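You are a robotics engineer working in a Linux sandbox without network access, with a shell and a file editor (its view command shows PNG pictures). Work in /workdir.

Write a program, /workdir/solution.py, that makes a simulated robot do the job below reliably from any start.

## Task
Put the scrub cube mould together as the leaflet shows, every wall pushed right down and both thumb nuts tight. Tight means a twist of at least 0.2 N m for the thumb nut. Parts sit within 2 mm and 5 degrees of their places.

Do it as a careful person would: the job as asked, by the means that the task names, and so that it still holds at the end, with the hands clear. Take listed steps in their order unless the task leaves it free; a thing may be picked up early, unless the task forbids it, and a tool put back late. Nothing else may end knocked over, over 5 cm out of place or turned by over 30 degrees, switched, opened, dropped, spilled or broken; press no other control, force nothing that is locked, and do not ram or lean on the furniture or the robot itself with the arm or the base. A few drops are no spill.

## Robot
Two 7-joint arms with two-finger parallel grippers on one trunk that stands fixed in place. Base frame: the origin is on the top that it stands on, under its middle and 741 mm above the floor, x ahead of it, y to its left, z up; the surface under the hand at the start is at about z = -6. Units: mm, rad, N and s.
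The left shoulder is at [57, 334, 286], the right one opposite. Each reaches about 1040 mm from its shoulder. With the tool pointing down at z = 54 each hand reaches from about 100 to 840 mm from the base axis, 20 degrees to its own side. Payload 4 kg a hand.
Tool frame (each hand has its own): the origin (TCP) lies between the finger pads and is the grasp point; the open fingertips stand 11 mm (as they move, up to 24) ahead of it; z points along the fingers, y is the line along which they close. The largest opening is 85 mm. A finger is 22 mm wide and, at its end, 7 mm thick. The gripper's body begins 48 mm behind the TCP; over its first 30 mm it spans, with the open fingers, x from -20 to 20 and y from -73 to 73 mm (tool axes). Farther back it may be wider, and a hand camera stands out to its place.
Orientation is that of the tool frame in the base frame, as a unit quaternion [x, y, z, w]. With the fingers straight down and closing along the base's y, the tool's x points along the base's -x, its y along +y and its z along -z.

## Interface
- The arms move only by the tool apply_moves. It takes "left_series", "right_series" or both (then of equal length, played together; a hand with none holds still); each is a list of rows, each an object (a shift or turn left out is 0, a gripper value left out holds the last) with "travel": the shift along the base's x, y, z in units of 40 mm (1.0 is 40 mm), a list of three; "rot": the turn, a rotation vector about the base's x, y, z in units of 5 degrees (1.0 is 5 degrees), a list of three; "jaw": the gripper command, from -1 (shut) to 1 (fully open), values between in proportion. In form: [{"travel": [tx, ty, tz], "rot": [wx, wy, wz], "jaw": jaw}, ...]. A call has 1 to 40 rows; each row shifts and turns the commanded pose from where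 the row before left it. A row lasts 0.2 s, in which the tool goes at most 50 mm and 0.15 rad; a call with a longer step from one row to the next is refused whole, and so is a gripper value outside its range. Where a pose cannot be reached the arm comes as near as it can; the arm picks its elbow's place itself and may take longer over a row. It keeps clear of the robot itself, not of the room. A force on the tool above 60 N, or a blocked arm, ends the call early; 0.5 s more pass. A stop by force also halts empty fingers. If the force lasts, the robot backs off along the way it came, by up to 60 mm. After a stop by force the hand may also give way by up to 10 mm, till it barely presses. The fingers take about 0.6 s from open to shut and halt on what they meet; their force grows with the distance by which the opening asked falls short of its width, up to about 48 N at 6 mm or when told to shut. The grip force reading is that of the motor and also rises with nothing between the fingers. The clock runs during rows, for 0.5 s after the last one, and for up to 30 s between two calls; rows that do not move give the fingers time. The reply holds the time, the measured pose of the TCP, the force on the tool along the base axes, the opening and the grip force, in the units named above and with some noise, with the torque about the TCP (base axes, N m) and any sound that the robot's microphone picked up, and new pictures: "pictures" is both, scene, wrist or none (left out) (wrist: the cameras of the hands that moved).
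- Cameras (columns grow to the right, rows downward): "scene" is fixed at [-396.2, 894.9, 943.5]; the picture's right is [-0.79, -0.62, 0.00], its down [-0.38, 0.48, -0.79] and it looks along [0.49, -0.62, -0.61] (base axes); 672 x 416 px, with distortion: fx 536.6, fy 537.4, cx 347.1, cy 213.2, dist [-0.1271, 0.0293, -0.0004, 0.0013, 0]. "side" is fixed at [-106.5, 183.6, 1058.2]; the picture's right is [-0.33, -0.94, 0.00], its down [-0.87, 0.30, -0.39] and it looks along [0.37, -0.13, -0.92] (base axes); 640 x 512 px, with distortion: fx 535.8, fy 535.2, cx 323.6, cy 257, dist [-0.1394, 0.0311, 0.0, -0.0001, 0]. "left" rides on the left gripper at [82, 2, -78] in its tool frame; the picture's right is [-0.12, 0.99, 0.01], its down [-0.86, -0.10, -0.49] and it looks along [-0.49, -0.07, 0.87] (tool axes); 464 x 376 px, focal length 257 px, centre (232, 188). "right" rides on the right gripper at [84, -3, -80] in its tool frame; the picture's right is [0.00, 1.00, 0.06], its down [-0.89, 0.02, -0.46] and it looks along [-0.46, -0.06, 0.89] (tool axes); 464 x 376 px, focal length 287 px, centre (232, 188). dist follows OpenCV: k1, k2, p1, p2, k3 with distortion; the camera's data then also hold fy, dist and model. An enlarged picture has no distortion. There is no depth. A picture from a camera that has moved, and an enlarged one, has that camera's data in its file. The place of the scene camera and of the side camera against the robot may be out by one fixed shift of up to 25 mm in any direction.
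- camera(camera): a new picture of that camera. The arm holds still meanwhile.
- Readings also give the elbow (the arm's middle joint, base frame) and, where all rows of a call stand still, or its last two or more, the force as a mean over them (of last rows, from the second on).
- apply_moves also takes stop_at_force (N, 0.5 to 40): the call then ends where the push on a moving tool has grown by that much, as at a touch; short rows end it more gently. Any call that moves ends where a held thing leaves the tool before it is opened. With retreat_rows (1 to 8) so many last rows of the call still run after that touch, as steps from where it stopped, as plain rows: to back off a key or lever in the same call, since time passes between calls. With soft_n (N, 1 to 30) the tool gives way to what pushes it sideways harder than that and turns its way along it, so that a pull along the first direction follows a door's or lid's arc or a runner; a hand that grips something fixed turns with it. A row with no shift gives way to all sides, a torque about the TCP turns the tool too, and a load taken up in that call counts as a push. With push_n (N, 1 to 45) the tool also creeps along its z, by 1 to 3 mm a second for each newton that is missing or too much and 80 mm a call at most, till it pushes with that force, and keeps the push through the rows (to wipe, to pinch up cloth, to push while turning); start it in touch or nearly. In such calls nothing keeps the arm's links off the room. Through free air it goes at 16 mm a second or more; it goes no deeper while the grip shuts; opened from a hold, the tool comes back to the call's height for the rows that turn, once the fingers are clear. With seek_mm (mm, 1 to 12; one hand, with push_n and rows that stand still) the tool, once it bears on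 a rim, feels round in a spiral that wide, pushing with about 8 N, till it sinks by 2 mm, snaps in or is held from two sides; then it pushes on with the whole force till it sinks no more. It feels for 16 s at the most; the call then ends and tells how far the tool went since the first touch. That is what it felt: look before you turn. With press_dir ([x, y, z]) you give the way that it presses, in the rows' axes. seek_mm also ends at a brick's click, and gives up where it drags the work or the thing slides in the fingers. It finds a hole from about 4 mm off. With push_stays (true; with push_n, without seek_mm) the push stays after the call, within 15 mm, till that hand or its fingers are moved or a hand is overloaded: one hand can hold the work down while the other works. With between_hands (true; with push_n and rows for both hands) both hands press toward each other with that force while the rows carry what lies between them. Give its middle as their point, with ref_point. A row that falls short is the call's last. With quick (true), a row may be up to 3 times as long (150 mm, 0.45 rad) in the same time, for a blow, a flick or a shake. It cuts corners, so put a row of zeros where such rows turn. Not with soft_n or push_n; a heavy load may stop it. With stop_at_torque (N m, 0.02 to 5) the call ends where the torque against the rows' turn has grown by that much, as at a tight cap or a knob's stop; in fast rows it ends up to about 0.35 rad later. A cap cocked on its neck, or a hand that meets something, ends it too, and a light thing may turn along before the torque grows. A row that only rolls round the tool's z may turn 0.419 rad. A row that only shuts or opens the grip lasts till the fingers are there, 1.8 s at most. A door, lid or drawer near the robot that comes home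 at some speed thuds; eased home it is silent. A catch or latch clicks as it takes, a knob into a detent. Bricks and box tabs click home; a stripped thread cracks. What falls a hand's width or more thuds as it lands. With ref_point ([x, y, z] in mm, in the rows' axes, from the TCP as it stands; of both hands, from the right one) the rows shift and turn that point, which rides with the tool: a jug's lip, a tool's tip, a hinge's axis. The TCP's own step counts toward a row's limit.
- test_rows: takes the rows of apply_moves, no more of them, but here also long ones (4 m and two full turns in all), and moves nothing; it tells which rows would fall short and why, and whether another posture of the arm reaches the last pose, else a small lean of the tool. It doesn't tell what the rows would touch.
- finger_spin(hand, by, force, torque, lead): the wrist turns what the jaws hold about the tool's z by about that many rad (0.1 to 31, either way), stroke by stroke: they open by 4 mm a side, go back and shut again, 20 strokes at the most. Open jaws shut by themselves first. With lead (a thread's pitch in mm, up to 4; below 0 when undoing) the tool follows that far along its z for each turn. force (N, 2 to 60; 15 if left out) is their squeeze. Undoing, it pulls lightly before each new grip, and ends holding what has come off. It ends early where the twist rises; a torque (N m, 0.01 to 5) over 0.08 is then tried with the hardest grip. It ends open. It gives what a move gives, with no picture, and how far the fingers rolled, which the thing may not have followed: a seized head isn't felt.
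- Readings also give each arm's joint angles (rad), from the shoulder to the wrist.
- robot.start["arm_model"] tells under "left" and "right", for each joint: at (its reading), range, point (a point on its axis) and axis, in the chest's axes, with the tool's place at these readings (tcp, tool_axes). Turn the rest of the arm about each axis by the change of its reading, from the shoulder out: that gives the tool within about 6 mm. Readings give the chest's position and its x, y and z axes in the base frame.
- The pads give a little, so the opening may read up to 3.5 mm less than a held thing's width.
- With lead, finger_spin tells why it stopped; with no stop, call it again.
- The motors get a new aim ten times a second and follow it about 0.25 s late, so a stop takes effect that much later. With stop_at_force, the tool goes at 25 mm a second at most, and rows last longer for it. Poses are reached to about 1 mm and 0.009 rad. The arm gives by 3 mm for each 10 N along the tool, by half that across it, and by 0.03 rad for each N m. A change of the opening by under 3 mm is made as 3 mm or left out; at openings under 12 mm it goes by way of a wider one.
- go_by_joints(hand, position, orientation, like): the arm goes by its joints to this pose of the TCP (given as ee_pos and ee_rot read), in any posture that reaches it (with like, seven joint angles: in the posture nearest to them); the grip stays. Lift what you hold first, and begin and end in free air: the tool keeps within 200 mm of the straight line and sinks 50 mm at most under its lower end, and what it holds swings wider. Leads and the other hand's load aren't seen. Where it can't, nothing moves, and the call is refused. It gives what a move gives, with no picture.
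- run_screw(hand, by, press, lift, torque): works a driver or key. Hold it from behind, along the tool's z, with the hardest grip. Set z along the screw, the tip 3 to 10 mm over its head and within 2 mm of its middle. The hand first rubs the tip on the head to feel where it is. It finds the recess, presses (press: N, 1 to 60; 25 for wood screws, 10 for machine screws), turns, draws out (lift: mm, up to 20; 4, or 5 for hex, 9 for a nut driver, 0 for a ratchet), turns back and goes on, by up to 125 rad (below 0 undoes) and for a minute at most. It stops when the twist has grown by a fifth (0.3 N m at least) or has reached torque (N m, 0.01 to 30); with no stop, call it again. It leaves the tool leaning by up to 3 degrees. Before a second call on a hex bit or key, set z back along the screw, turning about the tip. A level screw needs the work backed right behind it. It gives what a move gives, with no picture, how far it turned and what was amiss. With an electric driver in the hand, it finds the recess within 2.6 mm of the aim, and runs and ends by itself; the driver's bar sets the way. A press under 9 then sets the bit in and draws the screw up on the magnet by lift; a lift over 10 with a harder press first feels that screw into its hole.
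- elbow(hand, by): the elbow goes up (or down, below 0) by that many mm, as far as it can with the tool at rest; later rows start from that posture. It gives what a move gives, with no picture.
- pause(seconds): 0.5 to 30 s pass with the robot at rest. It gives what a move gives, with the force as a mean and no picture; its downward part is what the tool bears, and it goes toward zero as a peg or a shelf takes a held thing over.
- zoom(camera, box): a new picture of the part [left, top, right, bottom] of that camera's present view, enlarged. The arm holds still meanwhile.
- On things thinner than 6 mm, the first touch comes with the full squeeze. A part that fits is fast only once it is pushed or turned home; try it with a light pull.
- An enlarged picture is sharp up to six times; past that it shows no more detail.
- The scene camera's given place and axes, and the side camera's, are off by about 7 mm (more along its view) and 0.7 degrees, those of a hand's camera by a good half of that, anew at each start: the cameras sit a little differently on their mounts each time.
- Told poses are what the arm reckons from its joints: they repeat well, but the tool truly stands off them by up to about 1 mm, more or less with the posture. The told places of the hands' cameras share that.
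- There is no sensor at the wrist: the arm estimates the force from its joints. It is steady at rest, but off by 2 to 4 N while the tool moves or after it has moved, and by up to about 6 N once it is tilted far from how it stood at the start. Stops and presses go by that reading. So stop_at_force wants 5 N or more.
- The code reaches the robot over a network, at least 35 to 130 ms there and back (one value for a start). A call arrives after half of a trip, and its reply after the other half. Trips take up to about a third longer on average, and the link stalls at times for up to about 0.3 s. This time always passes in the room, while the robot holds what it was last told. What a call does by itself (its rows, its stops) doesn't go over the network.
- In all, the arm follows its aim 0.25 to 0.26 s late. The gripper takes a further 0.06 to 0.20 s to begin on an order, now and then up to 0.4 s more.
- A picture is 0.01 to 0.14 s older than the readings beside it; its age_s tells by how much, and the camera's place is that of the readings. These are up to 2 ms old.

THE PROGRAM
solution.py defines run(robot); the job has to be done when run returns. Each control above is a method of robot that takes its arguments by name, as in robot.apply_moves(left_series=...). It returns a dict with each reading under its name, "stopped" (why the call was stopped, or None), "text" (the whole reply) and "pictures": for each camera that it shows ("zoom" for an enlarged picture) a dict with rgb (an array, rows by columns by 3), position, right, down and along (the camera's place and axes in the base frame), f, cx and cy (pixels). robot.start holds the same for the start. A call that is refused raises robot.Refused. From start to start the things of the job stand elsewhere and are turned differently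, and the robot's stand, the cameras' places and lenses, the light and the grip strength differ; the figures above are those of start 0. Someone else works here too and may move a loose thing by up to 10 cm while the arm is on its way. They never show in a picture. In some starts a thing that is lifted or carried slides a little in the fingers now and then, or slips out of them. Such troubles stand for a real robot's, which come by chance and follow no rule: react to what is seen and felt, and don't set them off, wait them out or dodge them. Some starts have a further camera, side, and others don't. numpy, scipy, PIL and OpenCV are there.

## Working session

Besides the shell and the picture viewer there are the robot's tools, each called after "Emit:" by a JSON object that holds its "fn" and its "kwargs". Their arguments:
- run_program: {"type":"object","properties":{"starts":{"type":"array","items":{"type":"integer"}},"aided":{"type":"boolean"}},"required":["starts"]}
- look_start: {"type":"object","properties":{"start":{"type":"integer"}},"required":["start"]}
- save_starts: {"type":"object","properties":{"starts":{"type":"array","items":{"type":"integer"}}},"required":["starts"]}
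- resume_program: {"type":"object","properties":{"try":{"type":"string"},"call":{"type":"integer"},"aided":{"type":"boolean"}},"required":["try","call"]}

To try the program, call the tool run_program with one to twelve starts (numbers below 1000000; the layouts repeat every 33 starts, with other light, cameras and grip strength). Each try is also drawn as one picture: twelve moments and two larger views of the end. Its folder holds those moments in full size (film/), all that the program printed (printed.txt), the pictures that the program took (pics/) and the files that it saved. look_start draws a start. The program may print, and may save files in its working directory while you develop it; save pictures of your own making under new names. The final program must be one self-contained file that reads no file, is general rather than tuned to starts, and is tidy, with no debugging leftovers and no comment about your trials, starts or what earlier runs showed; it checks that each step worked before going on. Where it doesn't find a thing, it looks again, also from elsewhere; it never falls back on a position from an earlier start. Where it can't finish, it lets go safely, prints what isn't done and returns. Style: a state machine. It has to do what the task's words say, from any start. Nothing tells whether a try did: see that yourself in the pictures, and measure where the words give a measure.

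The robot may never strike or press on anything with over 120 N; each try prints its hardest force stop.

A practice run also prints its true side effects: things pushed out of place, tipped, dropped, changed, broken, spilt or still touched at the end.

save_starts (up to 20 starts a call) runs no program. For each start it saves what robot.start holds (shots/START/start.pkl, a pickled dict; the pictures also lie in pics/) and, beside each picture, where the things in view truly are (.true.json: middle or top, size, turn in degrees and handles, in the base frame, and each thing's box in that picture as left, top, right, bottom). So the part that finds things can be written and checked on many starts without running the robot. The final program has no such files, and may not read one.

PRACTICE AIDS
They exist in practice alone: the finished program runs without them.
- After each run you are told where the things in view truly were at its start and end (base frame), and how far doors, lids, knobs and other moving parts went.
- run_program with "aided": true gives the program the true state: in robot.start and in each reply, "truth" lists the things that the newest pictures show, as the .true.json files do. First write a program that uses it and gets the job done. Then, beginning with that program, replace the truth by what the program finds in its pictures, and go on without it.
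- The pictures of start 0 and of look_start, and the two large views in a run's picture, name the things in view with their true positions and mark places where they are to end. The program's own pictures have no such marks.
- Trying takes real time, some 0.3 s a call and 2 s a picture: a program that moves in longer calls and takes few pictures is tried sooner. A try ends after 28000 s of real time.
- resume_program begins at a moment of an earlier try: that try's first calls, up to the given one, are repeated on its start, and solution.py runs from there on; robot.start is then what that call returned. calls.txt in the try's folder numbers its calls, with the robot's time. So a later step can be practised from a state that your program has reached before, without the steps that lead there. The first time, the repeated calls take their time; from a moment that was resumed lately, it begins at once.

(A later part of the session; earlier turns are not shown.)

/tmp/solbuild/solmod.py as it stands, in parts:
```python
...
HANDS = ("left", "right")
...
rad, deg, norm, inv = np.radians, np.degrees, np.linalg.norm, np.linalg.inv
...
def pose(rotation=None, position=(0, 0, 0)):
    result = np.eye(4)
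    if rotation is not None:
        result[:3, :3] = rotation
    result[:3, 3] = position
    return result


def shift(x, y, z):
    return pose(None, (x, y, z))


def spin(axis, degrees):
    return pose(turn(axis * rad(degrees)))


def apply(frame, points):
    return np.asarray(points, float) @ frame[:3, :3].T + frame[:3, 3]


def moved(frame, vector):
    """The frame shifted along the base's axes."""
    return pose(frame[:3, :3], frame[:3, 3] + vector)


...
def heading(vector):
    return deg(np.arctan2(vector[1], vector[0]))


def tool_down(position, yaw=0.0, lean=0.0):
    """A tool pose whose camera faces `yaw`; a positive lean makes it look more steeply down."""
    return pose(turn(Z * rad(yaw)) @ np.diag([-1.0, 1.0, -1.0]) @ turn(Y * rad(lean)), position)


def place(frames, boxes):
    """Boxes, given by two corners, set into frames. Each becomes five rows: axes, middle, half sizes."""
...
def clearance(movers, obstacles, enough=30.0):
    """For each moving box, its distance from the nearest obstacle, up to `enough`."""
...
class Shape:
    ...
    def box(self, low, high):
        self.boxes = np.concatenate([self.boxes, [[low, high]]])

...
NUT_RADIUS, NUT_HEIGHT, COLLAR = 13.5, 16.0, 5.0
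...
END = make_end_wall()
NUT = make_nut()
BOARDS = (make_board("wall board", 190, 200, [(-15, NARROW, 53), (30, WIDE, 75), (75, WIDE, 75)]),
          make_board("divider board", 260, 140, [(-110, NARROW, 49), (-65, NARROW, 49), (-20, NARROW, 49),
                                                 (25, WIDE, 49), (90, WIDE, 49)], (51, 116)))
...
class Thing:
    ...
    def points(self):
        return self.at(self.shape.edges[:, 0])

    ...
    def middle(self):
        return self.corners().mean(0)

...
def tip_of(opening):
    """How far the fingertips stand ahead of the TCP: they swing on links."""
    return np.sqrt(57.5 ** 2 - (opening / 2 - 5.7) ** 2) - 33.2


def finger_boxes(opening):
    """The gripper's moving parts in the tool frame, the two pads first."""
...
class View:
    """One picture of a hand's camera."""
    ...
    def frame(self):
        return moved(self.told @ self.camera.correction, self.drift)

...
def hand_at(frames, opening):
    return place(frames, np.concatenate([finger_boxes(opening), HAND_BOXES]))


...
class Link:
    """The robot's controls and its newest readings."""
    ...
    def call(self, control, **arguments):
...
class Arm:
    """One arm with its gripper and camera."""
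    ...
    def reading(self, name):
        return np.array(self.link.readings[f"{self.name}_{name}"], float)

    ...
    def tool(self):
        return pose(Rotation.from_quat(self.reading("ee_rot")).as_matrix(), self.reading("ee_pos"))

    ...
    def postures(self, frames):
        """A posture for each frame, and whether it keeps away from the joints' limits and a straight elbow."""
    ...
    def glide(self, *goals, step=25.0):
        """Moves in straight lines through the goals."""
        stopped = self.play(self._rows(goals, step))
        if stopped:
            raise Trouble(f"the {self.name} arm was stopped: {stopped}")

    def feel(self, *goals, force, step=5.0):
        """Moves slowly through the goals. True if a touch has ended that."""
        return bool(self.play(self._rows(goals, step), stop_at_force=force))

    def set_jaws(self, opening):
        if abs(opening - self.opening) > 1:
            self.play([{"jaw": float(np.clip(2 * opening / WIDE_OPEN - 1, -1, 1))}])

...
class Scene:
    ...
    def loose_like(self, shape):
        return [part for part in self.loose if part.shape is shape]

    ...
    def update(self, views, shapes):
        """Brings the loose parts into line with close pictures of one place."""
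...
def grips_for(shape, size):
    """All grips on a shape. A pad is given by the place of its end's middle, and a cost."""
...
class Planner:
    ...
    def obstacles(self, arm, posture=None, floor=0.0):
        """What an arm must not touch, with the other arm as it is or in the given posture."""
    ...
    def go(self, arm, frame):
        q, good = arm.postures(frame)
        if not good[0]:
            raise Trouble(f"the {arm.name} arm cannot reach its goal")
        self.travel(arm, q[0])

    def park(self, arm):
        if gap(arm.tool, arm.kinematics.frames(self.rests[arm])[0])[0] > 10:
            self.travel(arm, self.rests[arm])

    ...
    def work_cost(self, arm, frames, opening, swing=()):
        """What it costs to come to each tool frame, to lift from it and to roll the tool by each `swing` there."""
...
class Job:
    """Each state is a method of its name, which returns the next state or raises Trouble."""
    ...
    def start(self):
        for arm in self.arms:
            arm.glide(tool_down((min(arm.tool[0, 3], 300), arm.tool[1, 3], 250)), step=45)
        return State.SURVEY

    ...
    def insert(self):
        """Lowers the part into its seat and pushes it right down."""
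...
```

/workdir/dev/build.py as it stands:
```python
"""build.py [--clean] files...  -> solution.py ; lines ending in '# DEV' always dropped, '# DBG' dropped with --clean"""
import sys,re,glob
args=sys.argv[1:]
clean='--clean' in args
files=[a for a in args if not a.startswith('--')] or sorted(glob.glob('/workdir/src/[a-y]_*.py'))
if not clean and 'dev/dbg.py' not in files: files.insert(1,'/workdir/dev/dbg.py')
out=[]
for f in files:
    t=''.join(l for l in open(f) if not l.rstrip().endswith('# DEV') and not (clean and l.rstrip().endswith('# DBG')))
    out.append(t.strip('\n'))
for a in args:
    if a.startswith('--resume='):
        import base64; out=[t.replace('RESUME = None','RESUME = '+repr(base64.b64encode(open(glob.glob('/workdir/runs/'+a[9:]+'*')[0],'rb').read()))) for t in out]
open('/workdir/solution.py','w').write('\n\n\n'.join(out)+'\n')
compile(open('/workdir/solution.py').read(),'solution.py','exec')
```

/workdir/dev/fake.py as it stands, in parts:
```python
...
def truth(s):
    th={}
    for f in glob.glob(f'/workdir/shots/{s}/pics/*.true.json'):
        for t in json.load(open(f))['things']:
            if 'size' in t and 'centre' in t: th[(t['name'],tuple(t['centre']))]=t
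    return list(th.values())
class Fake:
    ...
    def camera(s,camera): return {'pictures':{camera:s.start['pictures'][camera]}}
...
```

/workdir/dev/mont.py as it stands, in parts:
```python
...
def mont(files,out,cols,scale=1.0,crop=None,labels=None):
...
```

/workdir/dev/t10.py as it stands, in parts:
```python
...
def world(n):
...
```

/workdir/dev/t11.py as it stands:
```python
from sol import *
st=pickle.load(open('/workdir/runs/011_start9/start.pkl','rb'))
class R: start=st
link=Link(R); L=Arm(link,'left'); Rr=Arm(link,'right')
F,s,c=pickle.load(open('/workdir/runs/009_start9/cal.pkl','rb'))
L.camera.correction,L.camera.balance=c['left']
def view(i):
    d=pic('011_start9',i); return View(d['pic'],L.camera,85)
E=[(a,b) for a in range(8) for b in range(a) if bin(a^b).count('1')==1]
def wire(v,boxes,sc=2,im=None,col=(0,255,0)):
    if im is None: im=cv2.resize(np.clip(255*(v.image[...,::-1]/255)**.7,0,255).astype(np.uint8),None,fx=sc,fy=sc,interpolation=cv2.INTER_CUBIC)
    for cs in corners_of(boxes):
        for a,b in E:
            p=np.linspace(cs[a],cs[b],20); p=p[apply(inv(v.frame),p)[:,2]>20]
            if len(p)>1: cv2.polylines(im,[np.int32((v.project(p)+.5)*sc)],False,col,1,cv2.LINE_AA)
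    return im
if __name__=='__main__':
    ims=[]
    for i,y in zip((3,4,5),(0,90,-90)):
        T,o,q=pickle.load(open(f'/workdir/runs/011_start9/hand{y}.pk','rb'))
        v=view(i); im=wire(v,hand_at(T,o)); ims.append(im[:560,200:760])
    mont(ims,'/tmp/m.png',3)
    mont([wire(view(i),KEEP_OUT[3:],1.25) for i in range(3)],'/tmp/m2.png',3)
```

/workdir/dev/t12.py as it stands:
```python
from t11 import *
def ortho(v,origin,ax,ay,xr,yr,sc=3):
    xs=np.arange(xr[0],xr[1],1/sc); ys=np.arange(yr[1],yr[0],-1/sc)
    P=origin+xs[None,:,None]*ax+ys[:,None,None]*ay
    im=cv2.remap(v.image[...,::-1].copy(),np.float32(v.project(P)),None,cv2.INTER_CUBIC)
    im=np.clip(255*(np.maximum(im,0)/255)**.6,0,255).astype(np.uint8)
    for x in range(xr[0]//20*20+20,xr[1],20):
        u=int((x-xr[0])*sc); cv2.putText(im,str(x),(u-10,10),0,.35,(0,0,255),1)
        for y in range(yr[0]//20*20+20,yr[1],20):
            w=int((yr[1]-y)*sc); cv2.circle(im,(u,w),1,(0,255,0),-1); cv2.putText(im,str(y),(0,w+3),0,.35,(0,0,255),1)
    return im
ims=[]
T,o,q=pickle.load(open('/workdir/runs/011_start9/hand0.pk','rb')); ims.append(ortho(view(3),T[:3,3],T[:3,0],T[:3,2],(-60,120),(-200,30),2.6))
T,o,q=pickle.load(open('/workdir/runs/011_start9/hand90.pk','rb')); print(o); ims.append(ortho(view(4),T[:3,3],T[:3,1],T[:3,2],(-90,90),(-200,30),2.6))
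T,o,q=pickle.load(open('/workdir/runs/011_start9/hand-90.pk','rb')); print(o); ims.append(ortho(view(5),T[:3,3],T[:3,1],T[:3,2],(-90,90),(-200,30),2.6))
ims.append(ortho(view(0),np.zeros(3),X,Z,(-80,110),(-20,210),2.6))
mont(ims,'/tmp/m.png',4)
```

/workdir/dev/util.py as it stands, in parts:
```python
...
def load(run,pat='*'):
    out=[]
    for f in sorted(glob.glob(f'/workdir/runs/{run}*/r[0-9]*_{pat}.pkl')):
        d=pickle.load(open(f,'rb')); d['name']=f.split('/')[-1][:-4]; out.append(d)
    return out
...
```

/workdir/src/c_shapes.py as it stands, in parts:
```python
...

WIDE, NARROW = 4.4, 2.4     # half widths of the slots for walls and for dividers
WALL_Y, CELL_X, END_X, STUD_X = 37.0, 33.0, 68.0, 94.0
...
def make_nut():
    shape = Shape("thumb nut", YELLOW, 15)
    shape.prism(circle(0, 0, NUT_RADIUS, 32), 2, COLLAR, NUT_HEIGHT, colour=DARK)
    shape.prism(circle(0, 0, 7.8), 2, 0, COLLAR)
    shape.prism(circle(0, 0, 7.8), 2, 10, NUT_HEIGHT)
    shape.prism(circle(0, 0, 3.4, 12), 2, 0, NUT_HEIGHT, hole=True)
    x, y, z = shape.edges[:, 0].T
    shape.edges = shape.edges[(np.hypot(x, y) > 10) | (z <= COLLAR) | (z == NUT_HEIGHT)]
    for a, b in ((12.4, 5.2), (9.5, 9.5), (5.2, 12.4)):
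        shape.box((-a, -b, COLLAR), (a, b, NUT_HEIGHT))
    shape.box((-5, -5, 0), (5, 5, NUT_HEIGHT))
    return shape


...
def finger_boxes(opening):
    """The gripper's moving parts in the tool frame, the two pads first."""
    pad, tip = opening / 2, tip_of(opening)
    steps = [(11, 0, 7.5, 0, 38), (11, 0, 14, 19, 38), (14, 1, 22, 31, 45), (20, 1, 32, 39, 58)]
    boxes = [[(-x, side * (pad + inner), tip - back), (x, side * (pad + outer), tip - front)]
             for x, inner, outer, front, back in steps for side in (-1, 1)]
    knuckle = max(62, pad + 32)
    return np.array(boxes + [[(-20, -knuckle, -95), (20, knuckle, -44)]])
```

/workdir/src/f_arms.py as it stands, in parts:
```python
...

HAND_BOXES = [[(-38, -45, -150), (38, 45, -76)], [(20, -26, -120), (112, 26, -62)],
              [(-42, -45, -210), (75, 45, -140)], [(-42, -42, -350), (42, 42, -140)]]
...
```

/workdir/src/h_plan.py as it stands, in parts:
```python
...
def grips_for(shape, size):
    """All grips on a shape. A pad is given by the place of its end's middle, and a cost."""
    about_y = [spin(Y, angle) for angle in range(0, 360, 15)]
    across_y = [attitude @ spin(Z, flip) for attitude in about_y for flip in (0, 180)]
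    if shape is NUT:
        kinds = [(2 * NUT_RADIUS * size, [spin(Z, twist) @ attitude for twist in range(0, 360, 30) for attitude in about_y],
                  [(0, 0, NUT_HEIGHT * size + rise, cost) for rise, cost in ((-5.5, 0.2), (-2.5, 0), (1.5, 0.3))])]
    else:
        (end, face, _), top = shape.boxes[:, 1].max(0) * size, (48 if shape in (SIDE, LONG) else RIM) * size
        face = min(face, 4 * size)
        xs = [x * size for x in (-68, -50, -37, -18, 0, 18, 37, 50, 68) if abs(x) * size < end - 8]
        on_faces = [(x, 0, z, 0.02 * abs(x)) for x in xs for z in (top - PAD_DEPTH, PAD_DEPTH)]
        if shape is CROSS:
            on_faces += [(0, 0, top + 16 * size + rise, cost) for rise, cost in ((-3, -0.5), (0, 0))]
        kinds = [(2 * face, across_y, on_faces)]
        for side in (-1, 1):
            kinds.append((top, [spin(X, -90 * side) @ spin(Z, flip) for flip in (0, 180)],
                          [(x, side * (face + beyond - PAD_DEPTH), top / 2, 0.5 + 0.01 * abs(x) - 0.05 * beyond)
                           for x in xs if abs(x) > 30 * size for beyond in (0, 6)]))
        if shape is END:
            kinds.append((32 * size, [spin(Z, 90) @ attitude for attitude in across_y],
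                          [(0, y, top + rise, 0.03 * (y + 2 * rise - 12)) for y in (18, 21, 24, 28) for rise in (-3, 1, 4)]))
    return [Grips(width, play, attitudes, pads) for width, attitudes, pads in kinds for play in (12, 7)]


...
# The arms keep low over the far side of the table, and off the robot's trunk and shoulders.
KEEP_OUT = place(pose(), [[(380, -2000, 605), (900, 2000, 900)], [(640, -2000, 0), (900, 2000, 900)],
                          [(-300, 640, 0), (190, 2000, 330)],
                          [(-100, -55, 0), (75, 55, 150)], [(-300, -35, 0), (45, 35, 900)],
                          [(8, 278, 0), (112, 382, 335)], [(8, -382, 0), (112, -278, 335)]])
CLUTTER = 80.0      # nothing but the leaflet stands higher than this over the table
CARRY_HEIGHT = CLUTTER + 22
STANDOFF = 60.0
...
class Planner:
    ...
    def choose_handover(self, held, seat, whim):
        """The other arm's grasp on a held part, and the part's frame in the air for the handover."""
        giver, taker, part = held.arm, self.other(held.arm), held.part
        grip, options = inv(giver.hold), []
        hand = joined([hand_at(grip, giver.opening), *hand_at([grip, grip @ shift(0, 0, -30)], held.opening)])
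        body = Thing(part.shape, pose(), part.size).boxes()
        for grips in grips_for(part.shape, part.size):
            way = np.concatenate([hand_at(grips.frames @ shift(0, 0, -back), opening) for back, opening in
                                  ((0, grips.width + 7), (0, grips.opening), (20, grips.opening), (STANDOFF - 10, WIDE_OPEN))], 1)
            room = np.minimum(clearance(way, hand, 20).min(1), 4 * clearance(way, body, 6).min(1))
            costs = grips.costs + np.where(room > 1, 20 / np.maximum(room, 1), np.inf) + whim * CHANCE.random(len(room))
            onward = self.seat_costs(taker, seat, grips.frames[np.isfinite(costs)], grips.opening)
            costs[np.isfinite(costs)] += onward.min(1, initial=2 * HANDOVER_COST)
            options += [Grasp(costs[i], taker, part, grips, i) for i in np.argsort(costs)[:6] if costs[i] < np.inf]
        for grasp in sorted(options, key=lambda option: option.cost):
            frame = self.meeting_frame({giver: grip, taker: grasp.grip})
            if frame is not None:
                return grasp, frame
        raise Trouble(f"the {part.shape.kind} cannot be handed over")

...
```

View /tmp/m.png

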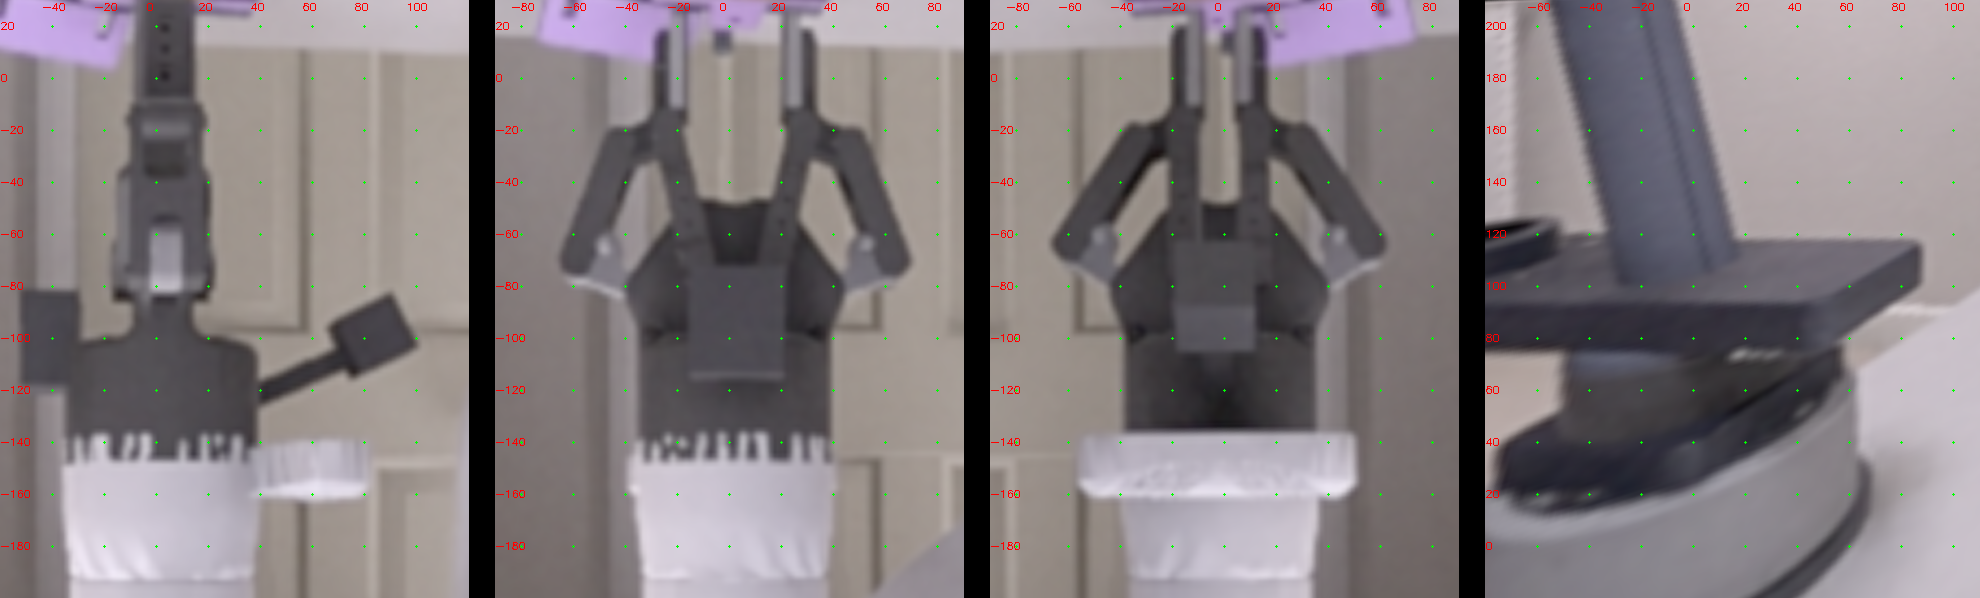

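```bash
cd /workdir/dev && cat > t13.py <<'EOF'
from t11 import *
for i in range(3): print(view(i).eye)
K=place(pose(),[[(-52,-52,0),(52,52,50)],[(-105,-36,84),(58,36,106)],[(-18,-18,100),(18,18,300)]])
ims=[wire(view(i),K,3.2)[600:,int(a):int(a)+560] for i,a in zip(range(3),(280,400,500))]
mont(ims,'/tmp/m.png',3)
EOF
python t13.py
```

```text
[293.79 277.46 237.21]
[259.49  73.43 347.33]
[ 298.57 -197.42  246.3 ]
```

View /tmp/m.png

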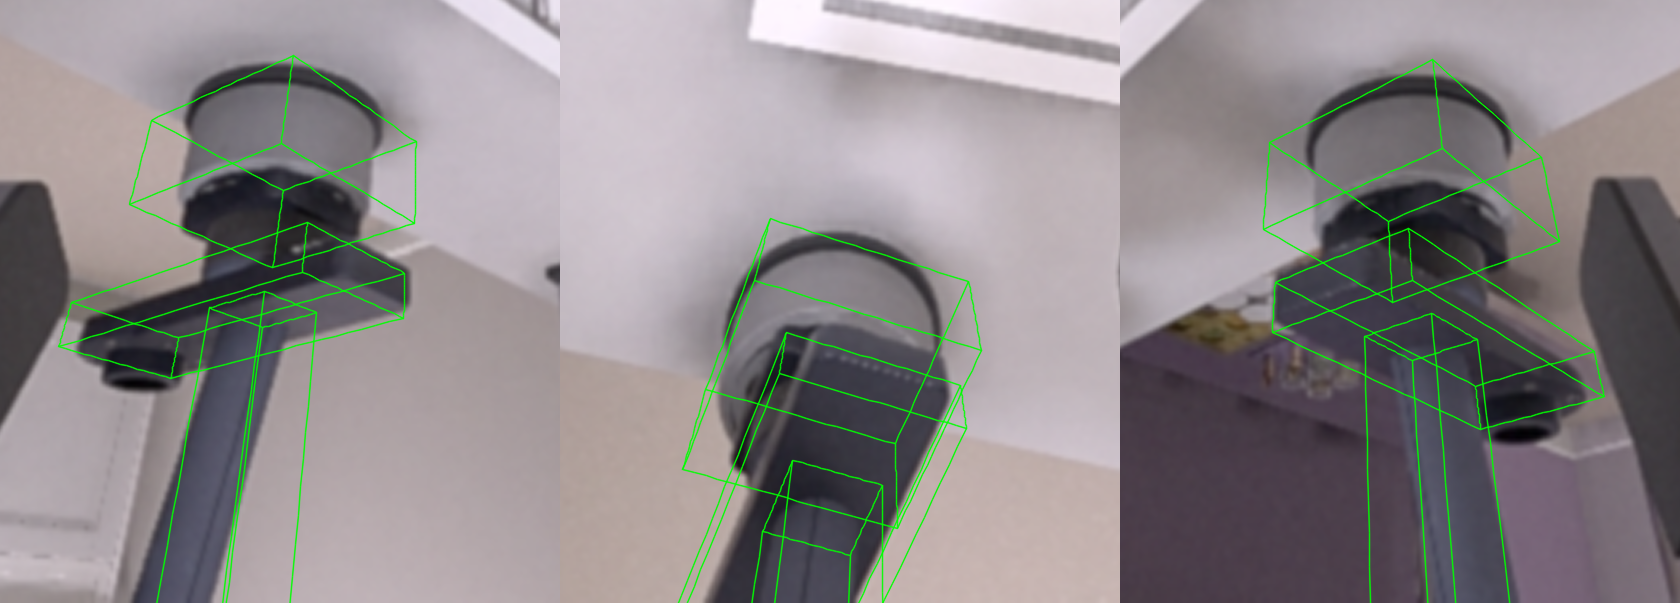

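View /workdir/runs/011_start9/pics/000_scene.png

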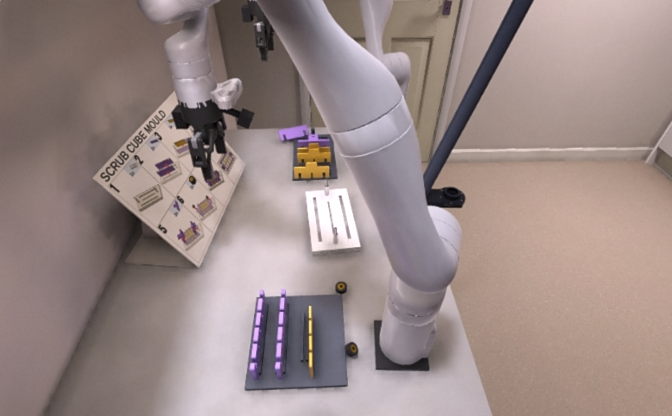

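```bash
cd /workdir/dev && ls ../runs/010_start0/*align* | head -3; cat > t13.py <<'EOF'
from t11 import *
import t12
f=sorted(glob.glob('/workdir/runs/010_start9/*align*'))[0]
d=pickle.load(open(f,'rb')); h=d['hand']; A=L if h=='left' else Rr; A.camera.correction=c[h][0]
link.readings.update(d['last']); print(h,A.opening)
v=View(d['pic'],A.camera,A.opening); T=A.tool
a=wire(v,place(T,finger_boxes(A.opening)),2)
b=t12.ortho(v,T[:3,3]+11*T[:3,0],T[:3,1],T[:3,2],(-45,45),(-45,40),8)
mont([a,b],'/tmp/m.png',2)
EOF
python t13.py
```

```text
35.3
10.6ls: cannot access '../runs/010_start0/*align*': No such file or directory
Traceback (most recent call last):
  File "/workdir/dev/t13.py", line 3, in <module>
    f=sorted(glob.glob('/workdir/runs/010_start9/*align*'))[0]
      ~~~~~~~~~~~~~~~~~~~~~~~~~~~~~~~~~~~~~~~~~~~~~~~~~~~~~^^^
IndexError: list index out of range
```

View /tmp/m.png

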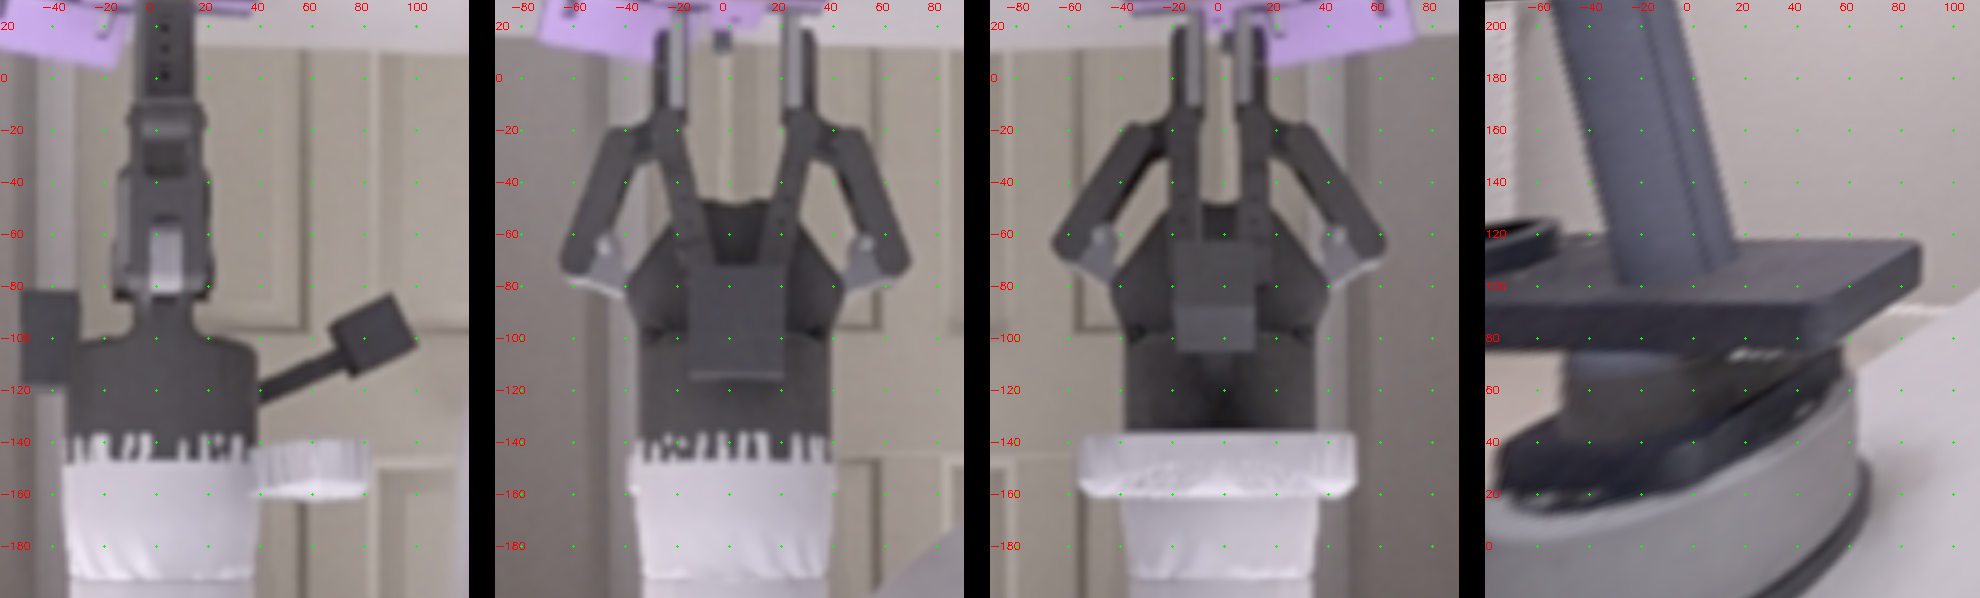

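```bash
cd /workdir/dev && sed -i "s|^f=sorted.*|f=[f for f in sorted(glob.glob('/workdir/runs/010_start9/r0*.pkl')) if (lambda d:d['last'][d['hand']+'_gripper_width']<20)(pickle.load(open(f,'rb')))][0]|; s|mont(\[a,b\],'/tmp/m.png',2)|mont([a[300:,200:760],b[150:600]],'/tmp/m2.png',2)|" t13.py && python t13.py && echo ok
```

```text
35.3
10.6
left 7.9
ok
```

View /tmp/m2.png

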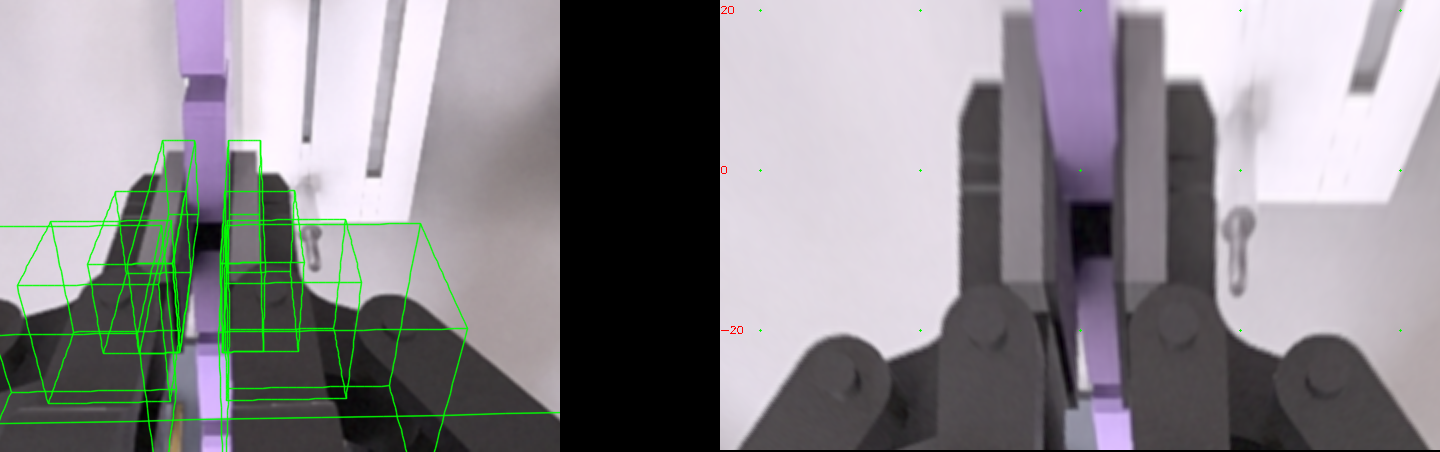

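```bash
cd /workdir && cat > dev/x6.py <<'EOF'
def run(robot):
    J=Job(robot); J.start(); L,R=J.arms; P=J.planner
    b=[t for t in robot.start['truth'] if t['name']=='mould base'][0]; s=b['size'][0]/230; table=b['foot_top_z'][0]
    F=shift(*b['centre'][:2],table+20*s)@spin(Z,b['yaw']); print(s,table)
    def touch(goal,tag):
        L.feel(goal,force=6,step=0.6); J.link.call('pause',seconds=0.8)
        print(tag,'w',L.opening,'in base',apply(inv(F),L.tool[:3,3]).round(1),'over table',round(L.tool[2,3]-table,1),'F',L.reading('mean force'),'tip',round(tip_of(L.opening),1))
    P.park(R)
    P.go(L,tool_down((350,100,140),0))
    for op in (85,48,8):
        L.set_jaws(op); L.glide(tool_down((350,100,table+tip_of(op)+5),0)); touch(tool_down((350,100,table+tip_of(op)-8),0),'table'); L.glide(tool_down((350,100,60),0))
    # outer side of a finger against the base's long edge, at two depths
    side=1 if F[0,1]>0 else -1; yaw=b['yaw']; yaw=(yaw+0)%180
    L.glide(tool_down((350,60,100),yaw/2),tool_down(apply(F,(0,side*(60*s+30),70)),yaw))
    for depth in (4,8,13,18):
        at=lambda y:tool_down(apply(F,(0,side*(60*s+4+y),tip_of(8)-depth)),yaw)
        L.glide(at(22))
        o=[]
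        for y in (15,13.5,12,10.5,9,7.5,6):
            L.glide(at(y)); r=J.link.call('camera',camera='left'); c=[t for t in r['truth'] if t['name']=='mould base']
            d=norm(np.array(c[0]['centre'][:2])-F[:2,3]) if c else -1
            o.append((round(abs(apply(inv(F),L.tool[:3,3])[1])-60*s-L.opening/2,1),round(d,1)))
            if d>0.3: F[:2,3]=c[0]['centre'][:2]; break
        print(depth,np.array(o).tolist())
    L.glide(at(30),moved(at(30),100*Z))
EOF
python dev/build.py src/[a-y]_*.py dev/x6.py
```

```text
(no output)
```

Emit:
{"fn": "run_program", "kwargs": {"starts": [9], "aided": true}}

```text
start 9: the program ran to its end; ended at 65 s after 71 calls; force stops 0; side effects: none; picture: runs/012_start9/film.png
truly, at the start (base frame, mm): mould base middle [218.0, -14.0, 28.0], turned -80.0 degrees; side wall middle [299.0, 327.0, 23.0], turned 94.0 degrees; long divider middle [240.0, 344.0, 23.0], turned 95.0 degrees; side wall middle [343.0, 331.0, 23.0], turned 94.0 degrees; cross divider middle [284.0, -198.0, 27.0], turned -176.0 degrees; cross divider middle [283.0, -273.0, 27.0], turned -175.0 degrees; cross divider middle [286.0, -304.0, 27.0], turned -174.0 degrees; end wall middle [293.0, -365.0, 19.0], turned -174.0 degrees; end wall middle [373.0, -444.0, 1.0], turned -155.0 degrees; thumb nut middle [163.0, 350.0, 2.0], turned -99.0 degrees; thumb nut middle [185.0, 205.0, -1.0], turned -144.0 degrees; mould leaflet middle [611.0, -57.0, 124.0], turned -93.0 degrees; divider board middle [288.0, -323.0, 11.0], turned -84.0 degrees; wall board middle [269.0, 325.0, 0.0], turned -86.0 degrees
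truly, at the end (base frame, mm): mould base middle [215.0, -14.0, 28.0], turned -80.0 degrees; side wall middle [299.0, 327.0, 23.0], turned 94.0 degrees; long divider middle [240.0, 344.0, 23.0], turned 95.0 degrees; side wall middle [343.0, 331.0, 23.0], turned 94.0 degrees; cross divider middle [284.0, -198.0, 27.0], turned -176.0 degrees; cross divider middle [283.0, -273.0, 27.0], turned -175.0 degrees; cross divider middle [286.0, -304.0, 27.0], turned -174.0 degrees; end wall middle [293.0, -365.0, 19.0], turned -174.0 degrees; end wall middle [373.0, -444.0, 1.0], turned -155.0 degrees; thumb nut middle [163.0, 350.0, 2.0], turned -99.0 degrees; thumb nut middle [185.0, 205.0, -1.0], turned -144.0 degrees; mould leaflet middle [611.0, -57.0, 124.0], turned -93.0 degrees; wall board middle [269.0, 325.0, 0.0], turned -86.0 degrees; divider board middle [288.0, -323.0, 11.0], turned -84.0 degrees
0.991304347826087 -9.0
table w 85.1 in base [-89.2 149.8  -8.3] over table 11.5 F [ 1.1  -2.13  1.69] tip 10.9
table w 48.5 in base [-89.1 150.4   2.1] over table 21.9 F [-0.2   0.46  0.12] tip 21.2
table w 8.9 in base [-89.1 149.7   5.1] over table 24.9 F [ 0.02 -0.15  2.05] tip 24.3
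4 [[15.0, 0.0], [13.1, 0.0], [12.0, 0.0], [9.7, 0.0], [9.0, 0.0], [6.6, 0.0], [5.7, 0.0]]
8 [[14.3, 0.0], [12.3, 0.0], [12.2, 0.0], [10.9, 0.0], [9.1, 0.0], [7.4, 0.0], [5.3, 0.0]]
13 [[15.7, 0.0], [11.6, 0.0], [12.1, 0.0], [11.5, 0.0], [10.0, 2.0]]
18 [[14.3, 0.0], [13.3, 0.0], [12.4, 0.0], [11.4, 1.0]]
```

```bash
cd /workdir
python - <<'EOF'
import re
def sub(f,a,b):
    s=open(f).read(); assert s.count(a)==1,(f,a,s.count(a)); open(f,'w').write(s.replace(a,b))
open('/workdir/dev/ed.py','w').write('''def sub(f,a,b):
    f="/workdir/src/"+[n for n in __import__("os").listdir("/workdir/src") if n.startswith(f+"_")][0]
    s=open(f).read(); assert s.count(a)==1,(f,a,s.count(a)); open(f,"w").write(s.replace(a,b))
def span(f,a,b,new):
    """replace from the start of a up to (not including) b"""
    f="/workdir/src/"+[n for n in __import__("os").listdir("/workdir/src") if n.startswith(f+"_")][0]
    s=open(f).read(); assert s.count(a)==1,(f,a,s.count(a)); i=s.index(a); j=s.index(b,i+1) if b else len(s)
    open(f,"w").write(s[:i]+new+s[j:])
''')
EOF
cd dev && python - <<'EOF'
from ed import *
span('c','    steps = [(11, 0, 7.5',None,'''    knuckle = 63 + pad / 4
    steps = [(11, 0, 7, 0, 38), (9, 0, 12.5, 8.5, 38), (20, 1, 35, 38, 52), (20, 1, (30 + knuckle - pad) / 2, 52, 70)]
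    boxes = [[(-x, side * (pad + inner), tip - back), (x, side * (pad + outer), tip - front)]
             for x, inner, outer, front, back in steps for side in (-1, 1)]
    return np.array(boxes + [[(-20, -knuckle, -100), (20, knuckle, -44)]])
''')
sub('c','''WIDE, NARROW = 4.4''','''def rod(x, y, radius, low, high):
    """Three boxes that stand for an upright cylinder."""
    halves = radius * np.array([(0.96, 0.4), (0.73, 0.73), (0.4, 0.96)])
    return [[(x - a, y - b, low), (x + a, y + b, high)] for a, b in halves]


WIDE, NARROW = 4.4''')
sub('c','''    for a, b in ((12.4, 5.2), (9.5, 9.5), (5.2, 12.4)):
        shape.box((-a, -b, COLLAR), (a, b, NUT_HEIGHT))
''','''    for low, high in rod(0, 0, NUT_RADIUS - 0.6, COLLAR, NUT_HEIGHT):
        shape.box(low, high)
''')
span('f','HAND_BOXES = ','WIDE_OPEN','''# The gripper's body, the hand camera, the wrist's own fittings and the wrist.
HAND_BOXES = [[(-53, -16, -120), (40, 16, -80)], [(40, -19, -126), (103, 19, -74)],
              [(38, -46, -164), (78, 46, -136)], [(-44, -44, -335), (44, 44, -200)]] + rod(0, 0, 38, -200, -98)
''')
span('h','KEEP_OUT = ','CLUTTER =','''KEEP_OUT = place(pose(), [[(380, -2000, 605), (900, 2000, 900)], [(640, -2000, 0), (900, 2000, 900)],
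                          [(-300, 640, 0), (190, 2000, 330)], [(-105, -34, 50), (62, 34, 108)],
                          [(-60, -25, 100), (18, 30, 300)], [(-300, -60, 300), (0, 150, 900)],
                          [(3, 280, -20), (111, 388, 6)], [(3, -388, -20), (111, -280, 6)]]
                 + rod(0, 0, 54, -20, 50) + rod(57, 334, 50, 0, 335) + rod(57, -334, 50, 0, 335))
''')
sub('h','for beyond in (0, 6)]','for beyond in (-0.8, 6)]')
EOF
python - <<'EOF'
import pickle,numpy as np,sys
sys.path.insert(0,'/workdir/dev')
from sol import *
o=[]
for n in range(33):
    s=pickle.load(open(f'/workdir/shots/{n}/start.pkl','rb'))
    class R: start=s
    l=Link(R); A=[Arm(l,h) for h in HANDS]
    o.append(np.r_[A[0].kinematics.shoulder,A[1].kinematics.shoulder,A[0].camera.mount[:3,3],A[1].camera.mount[:3,3]])
o=np.array(o); print(o.min(0),o.max(0),sep='\n')
EOF
time python t10.py $(seq 0 32)
```

```text
[  59.8   329.8   285.6    59.8  -330.2   285.6    73.8    -4.9   -83.8    74.09   -6.84  -83.8 ]
[  60.3   330.2   285.9    60.3  -329.8   285.9    85.      6.6   -76.7    85.44    5.5   -77.5 ]
0 l0.5 l0.7 l0.5 l1.4 NONE r1.0 l4.3 | 1 l0.3 l0.3 l0.3 l1.3 r8.6 r4.2 l5.2 | 2 l0.5 l0.9 l0.5 NONE NONE r4.3 l5.3 | 3 r2.0 r2.0 r2.0 r1.6 r9.0 r0.8 l4.4(0) | 4 l0.2 l0.2 l0.2 l1.3 l1.8 r4.2 l5.0 | 5 l0.3 r0.8 r1.9 r1.5 r2.3 r0.8 r11.7 | 6 l0.7 l0.7 r0.7 r1.6 r9.4 r0.8 r4.2 | 7 l0.3 l0.3 l0.3 l1.7 r2.4 r1.0 r4.3 | 8 l0.2 r0.8 r0.6 r1.5 l2.7 r0.7 r0.7 | 9 l0.3 l0.3 l0.3 r1.5 r2.4 r0.8 r9.3 | 10 l0.4 r2.0 r2.0 l2.6 r1.6 r0.8 r4.4 | 11 l0.3 l0.3 l0.3 l1.7 l3.3 r0.8 l4.2 | 12 l0.4 r0.8 r0.8 r1.5 r2.1 r0.8 r0.8 | 13 l0.3 l0.6 l0.3 r2.1 NONE l4.2 r4.2(60) | 14 l0.3 l0.3 l0.3 l1.3 r8.4 r0.8 r4.2 | 15 l0.2 r0.8 r0.6 r1.3 r1.5 r0.7 r3.9 | 16 l0.3 l0.3 l0.3 l1.7 l1.5 r4.2 l5.2 | 17 l0.4 l0.4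 l0.4 l1.7 l2.1 r4.3 l4.3 | 18 r0.9 r2.0 r2.0 r2.2 r2.5 r0.8 r5.1 | 19 l0.2 l0.2 l0.2 l1.3 NONE r4.6 l5.1 | 20 l0.2 l0.5 l0.2 l1.7 r2.9 r4.2 r4.2 | 21 l0.4 l0.7 r0.9 r1.3 l1.6 r0.7 r0.7 | 22 l0.8 r2.0 r2.0 r2.3 r2.4 r0.8 r4.3 | 23 l0.2 l0.2 r0.5 r1.2 r2.4 r0.7 r4.2 | 24 l0.3 l0.3 l1.7 l1.7 r2.3 l1.3 r4.2 | 25 l0.3 l0.5 l0.3 r1.3 NONE r0.8 r4.2 | 26 r2.0 r2.2 r2.0 l4.1 NONE r4.3 r1.0 | 27 l0.7 l0.7 l1.9 r2.1 r2.1 r0.8(90) r4.2 | 28 l0.2 l0.2 l0.2 r9.0 r9.4 r0.7 r0.7 | 29 l0.4 l0.4 l0.4 l1.6 r2.4 r0.8 l4.3 | 30 l0.5 l0.5 l0.5 l1.4 r2.3 l3.9 l3.9 | 31 l0.3 l0.5 l0.3 l1.7 l2.2 r0.8 r5.5 | 32 l0.2 l0.2 l0.2 l1.7 r2.4 r4.2 l5.1 | 
real	1m51.539s
user	3m30.576s
sys	0m4.990s
```

```bash
cd /workdir/dev && python - <<'EOF'
from ed import *
sub('h','[(3, 280, -20), (111, 388, 6)], [(3, -388, -20), (111, -280, 6)]]','[(8, 278, -20), (112, 382, 6)], [(8, -382, -20), (112, -278, 6)]]')
sub('h','rod(57, 334, 50, 0, 335) + rod(57, -334, 50, 0, 335)','rod(60, 330, 49, 0, 335) + rod(60, -330, 49, 0, 335)')
EOF
cat > t14.py <<'EOF'
from t10 import *
for n in map(int,sys.argv[1:]):
    J=world(n); S=J.scene; P=J.planner; S.loose=[p for p in S.loose if p.shape in (END,NUT)]
    B=[b for b in S.boards if b.shape is BOARDS[1]]
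    for p in S.loose_like(END):
        o=[]
        for g in grips_for(END,p.size)[1::2]:
            f=p.frame@g.frames; f=f[f[:,2,2]<-.45]; r=[len(f)]
            if len(f):
                obs=P.obstacles(J.arms[1],P.rests[J.arms[0]]); ok=clearance(hand_at(f,g.opening),obs,6).min(1)>.5; r.append(int(ok.sum()))
                if ok.any(): r+=[(int(a.postures(f[ok])[1].sum()),int(np.isfinite(P.work_cost(a,f[ok],g.opening)).sum())) for a in J.arms]
            o.append(r)
        print(n,p.middle().round(),'yaw',round(heading(p.frame[:3,0])),'up',p.frame[2,:3],'low',round(p.points()[:,2].min()-S.table,1),'inboard',apply(inv(B[0].frame),p.middle()).round() if B else '',o)
EOF
python t14.py 0 2 13 19 25 26
```

```text
0 [ 213. -258.   20.] yaw 173 up [0. 0. 1.] low 6.7 inboard [38. -0. 27.] [[180, 22, (20, 10), (8, 1)], [0], [0], [216, 171, (117, 88), (45, 20)]]
0 [ 231. -381.    1.] yaw 127 up [ 0.   -0.72  0.69] low 0.2 inboard [158.  33.   8.] [[140, 11, (0, 0), (6, 0)], [0], [8, 0], [216, 70, (0, 0), (3, 0)]]
2 [ 165. -258.    8.] yaw 168 up [ 0.   -0.68  0.73] low 7.1 inboard [ 55. -65.  13.] [[140, 1, (0, 0), (0, 0)], [0], [8, 0], [216, 1, (1, 0), (0, 0)]]
2 [ 259. -322.    4.] yaw -6 up [ 0.   -0.54  0.84] low -0.6 inboard [129.  22.   9.] [[140, 10, (10, 0), (6, 0)], [0], [8, 0], [216, 0]]
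13 [ 193. -292.    6.] yaw 158 up [ 0.   -0.68  0.73] low 6.8 inboard [ 70. -59.  13.] [[140, 1, (0, 0), (0, 0)], [0], [8, 0], [216, 2, (2, 0), (0, 0)]]
13 [ 282. -389.   -2.] yaw 179 up [ 0.   -0.68  0.73] low -1.2 inboard [169.  28.   5.] [[140, 20, (0, 0), (18, 0)], [0], [8, 0], [216, 74, (8, 8), (50, 44)]]
19 [ 243. -269.   22.] yaw -171 up [0. 0. 1.] low 8.0 inboard [45.  0. 30.] [[180, 16, (16, 12), (8, 1)], [0], [0], [216, 182, (92, 67), (81, 64)]]
19 [ 187. -349.    7.] yaw -90 up [ 0.   -0.34  0.94] low -1.0 inboard [115. -68.  15.] [[180, 18, (5, 0), (7, 0)], [0], [0], [192, 31, (13, 0), (2, 0)]]
25 [ 302. -384.   24.] yaw -166 up [0. 0. 1.] low 6.9 inboard [42. -0. 28.] [[180, 20, (0, 0), (12, 4)], [0], [0], [216, 179, (69, 23), (109, 104)]]
25 [ 352. -453.   10.] yaw 13 up [ 0.   -0.34  0.94] low -1.3 inboard [121.  32.  14.] [[180, 10, (0, 0), (6, 0)], [0], [0], [192, 0]]
26 [ 184. -461.   25.] yaw 178 up [0. 0. 1.] low 6.6 inboard [39.  0. 26.] [[180, 20, (0, 0), (8, 2)], [0], [0], [216, 175, (45, 18), (68, 68)]]
26 [ 153. -530.   12.] yaw -5 up [ 0.   -0.36  0.93] low -0.7 inboard [109. -28.  13.] [[180, 6, (0, 0), (0, 0)], [0], [0], [192, 0]]
```

```bash
cd /workdir/dev && cat > t15.py <<'EOF'
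from sol import *
import json
ims=[];lab=[]
for n in map(int,sys.argv[1:]):
    for cam in ('side','scene','right'):
        f=f'/workdir/shots/{n}/pics/000_{cam}'
        if not os.path.exists(f+'.png'): continue
        T=[t for t in json.load(open(f+'.true.json'))['things'] if t['name']=='end wall' and t.get('box')]
        if len(T)<2: continue
        b=np.array([t['box'] for t in T]); c=(b[:,:2].min(0)+b[:,2:].max(0))/2; r=max(b[:,2:].max(0)-b[:,:2].min(0))*.7
        k=150/r; ims.append(cv2.warpAffine(cv2.imread(f+'.png'),np.array([[k,0,150-k*c[0]],[0,k,150-k*c[1]]]),(300,300),flags=cv2.INTER_CUBIC)); lab.append(f'{n} {cam}')
mont(ims,'/tmp/m.png',6,labels=lab)
EOF
python t15.py 0 2 13 19 25 26; python - <<'EOF'
from fake import truth
for n in (2,13,19,25,26):
    print(n,[{k:v for k,v in t.items() if k in('centre','yaw','tilt','foot_top_z')} for t in truth(n) if t['name']=='end wall' and t['tilt']>5])
print(truth(2)[0].keys())
EOF
```

```text
2 [{'centre': [165.0, -258.0, 8.0], 'yaw': 168.0, 'tilt': 43, 'foot_top_z': [-19.0, 35.0]}, {'centre': [259.0, -322.0, 4.0], 'yaw': -6.0, 'tilt': 33, 'foot_top_z': [-22.0, 30.0]}]
13 [{'centre': [193.0, -292.0, 6.0], 'yaw': 158.0, 'tilt': 43, 'foot_top_z': [-22.0, 35.0]}, {'centre': [282.0, -389.0, -2.0], 'yaw': 179.0, 'tilt': 43, 'foot_top_z': [-30.0, 27.0]}]
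19 [{'centre': [187.0, -349.0, 7.0], 'yaw': -90.0, 'tilt': 20, 'foot_top_z': [-20.0, 34.0]}]
25 [{'centre': [352.0, -453.0, 10.0], 'yaw': 13.0, 'tilt': 20, 'foot_top_z': [-17.0, 36.0]}]
26 [{'centre': [153.0, -530.0, 12.0], 'yaw': -5.0, 'tilt': 21, 'foot_top_z': [-13.0, 36.0]}]
dict_keys(['name', 'centre', 'size', 'yaw', 'tilt', 'foot_top_z'])
```

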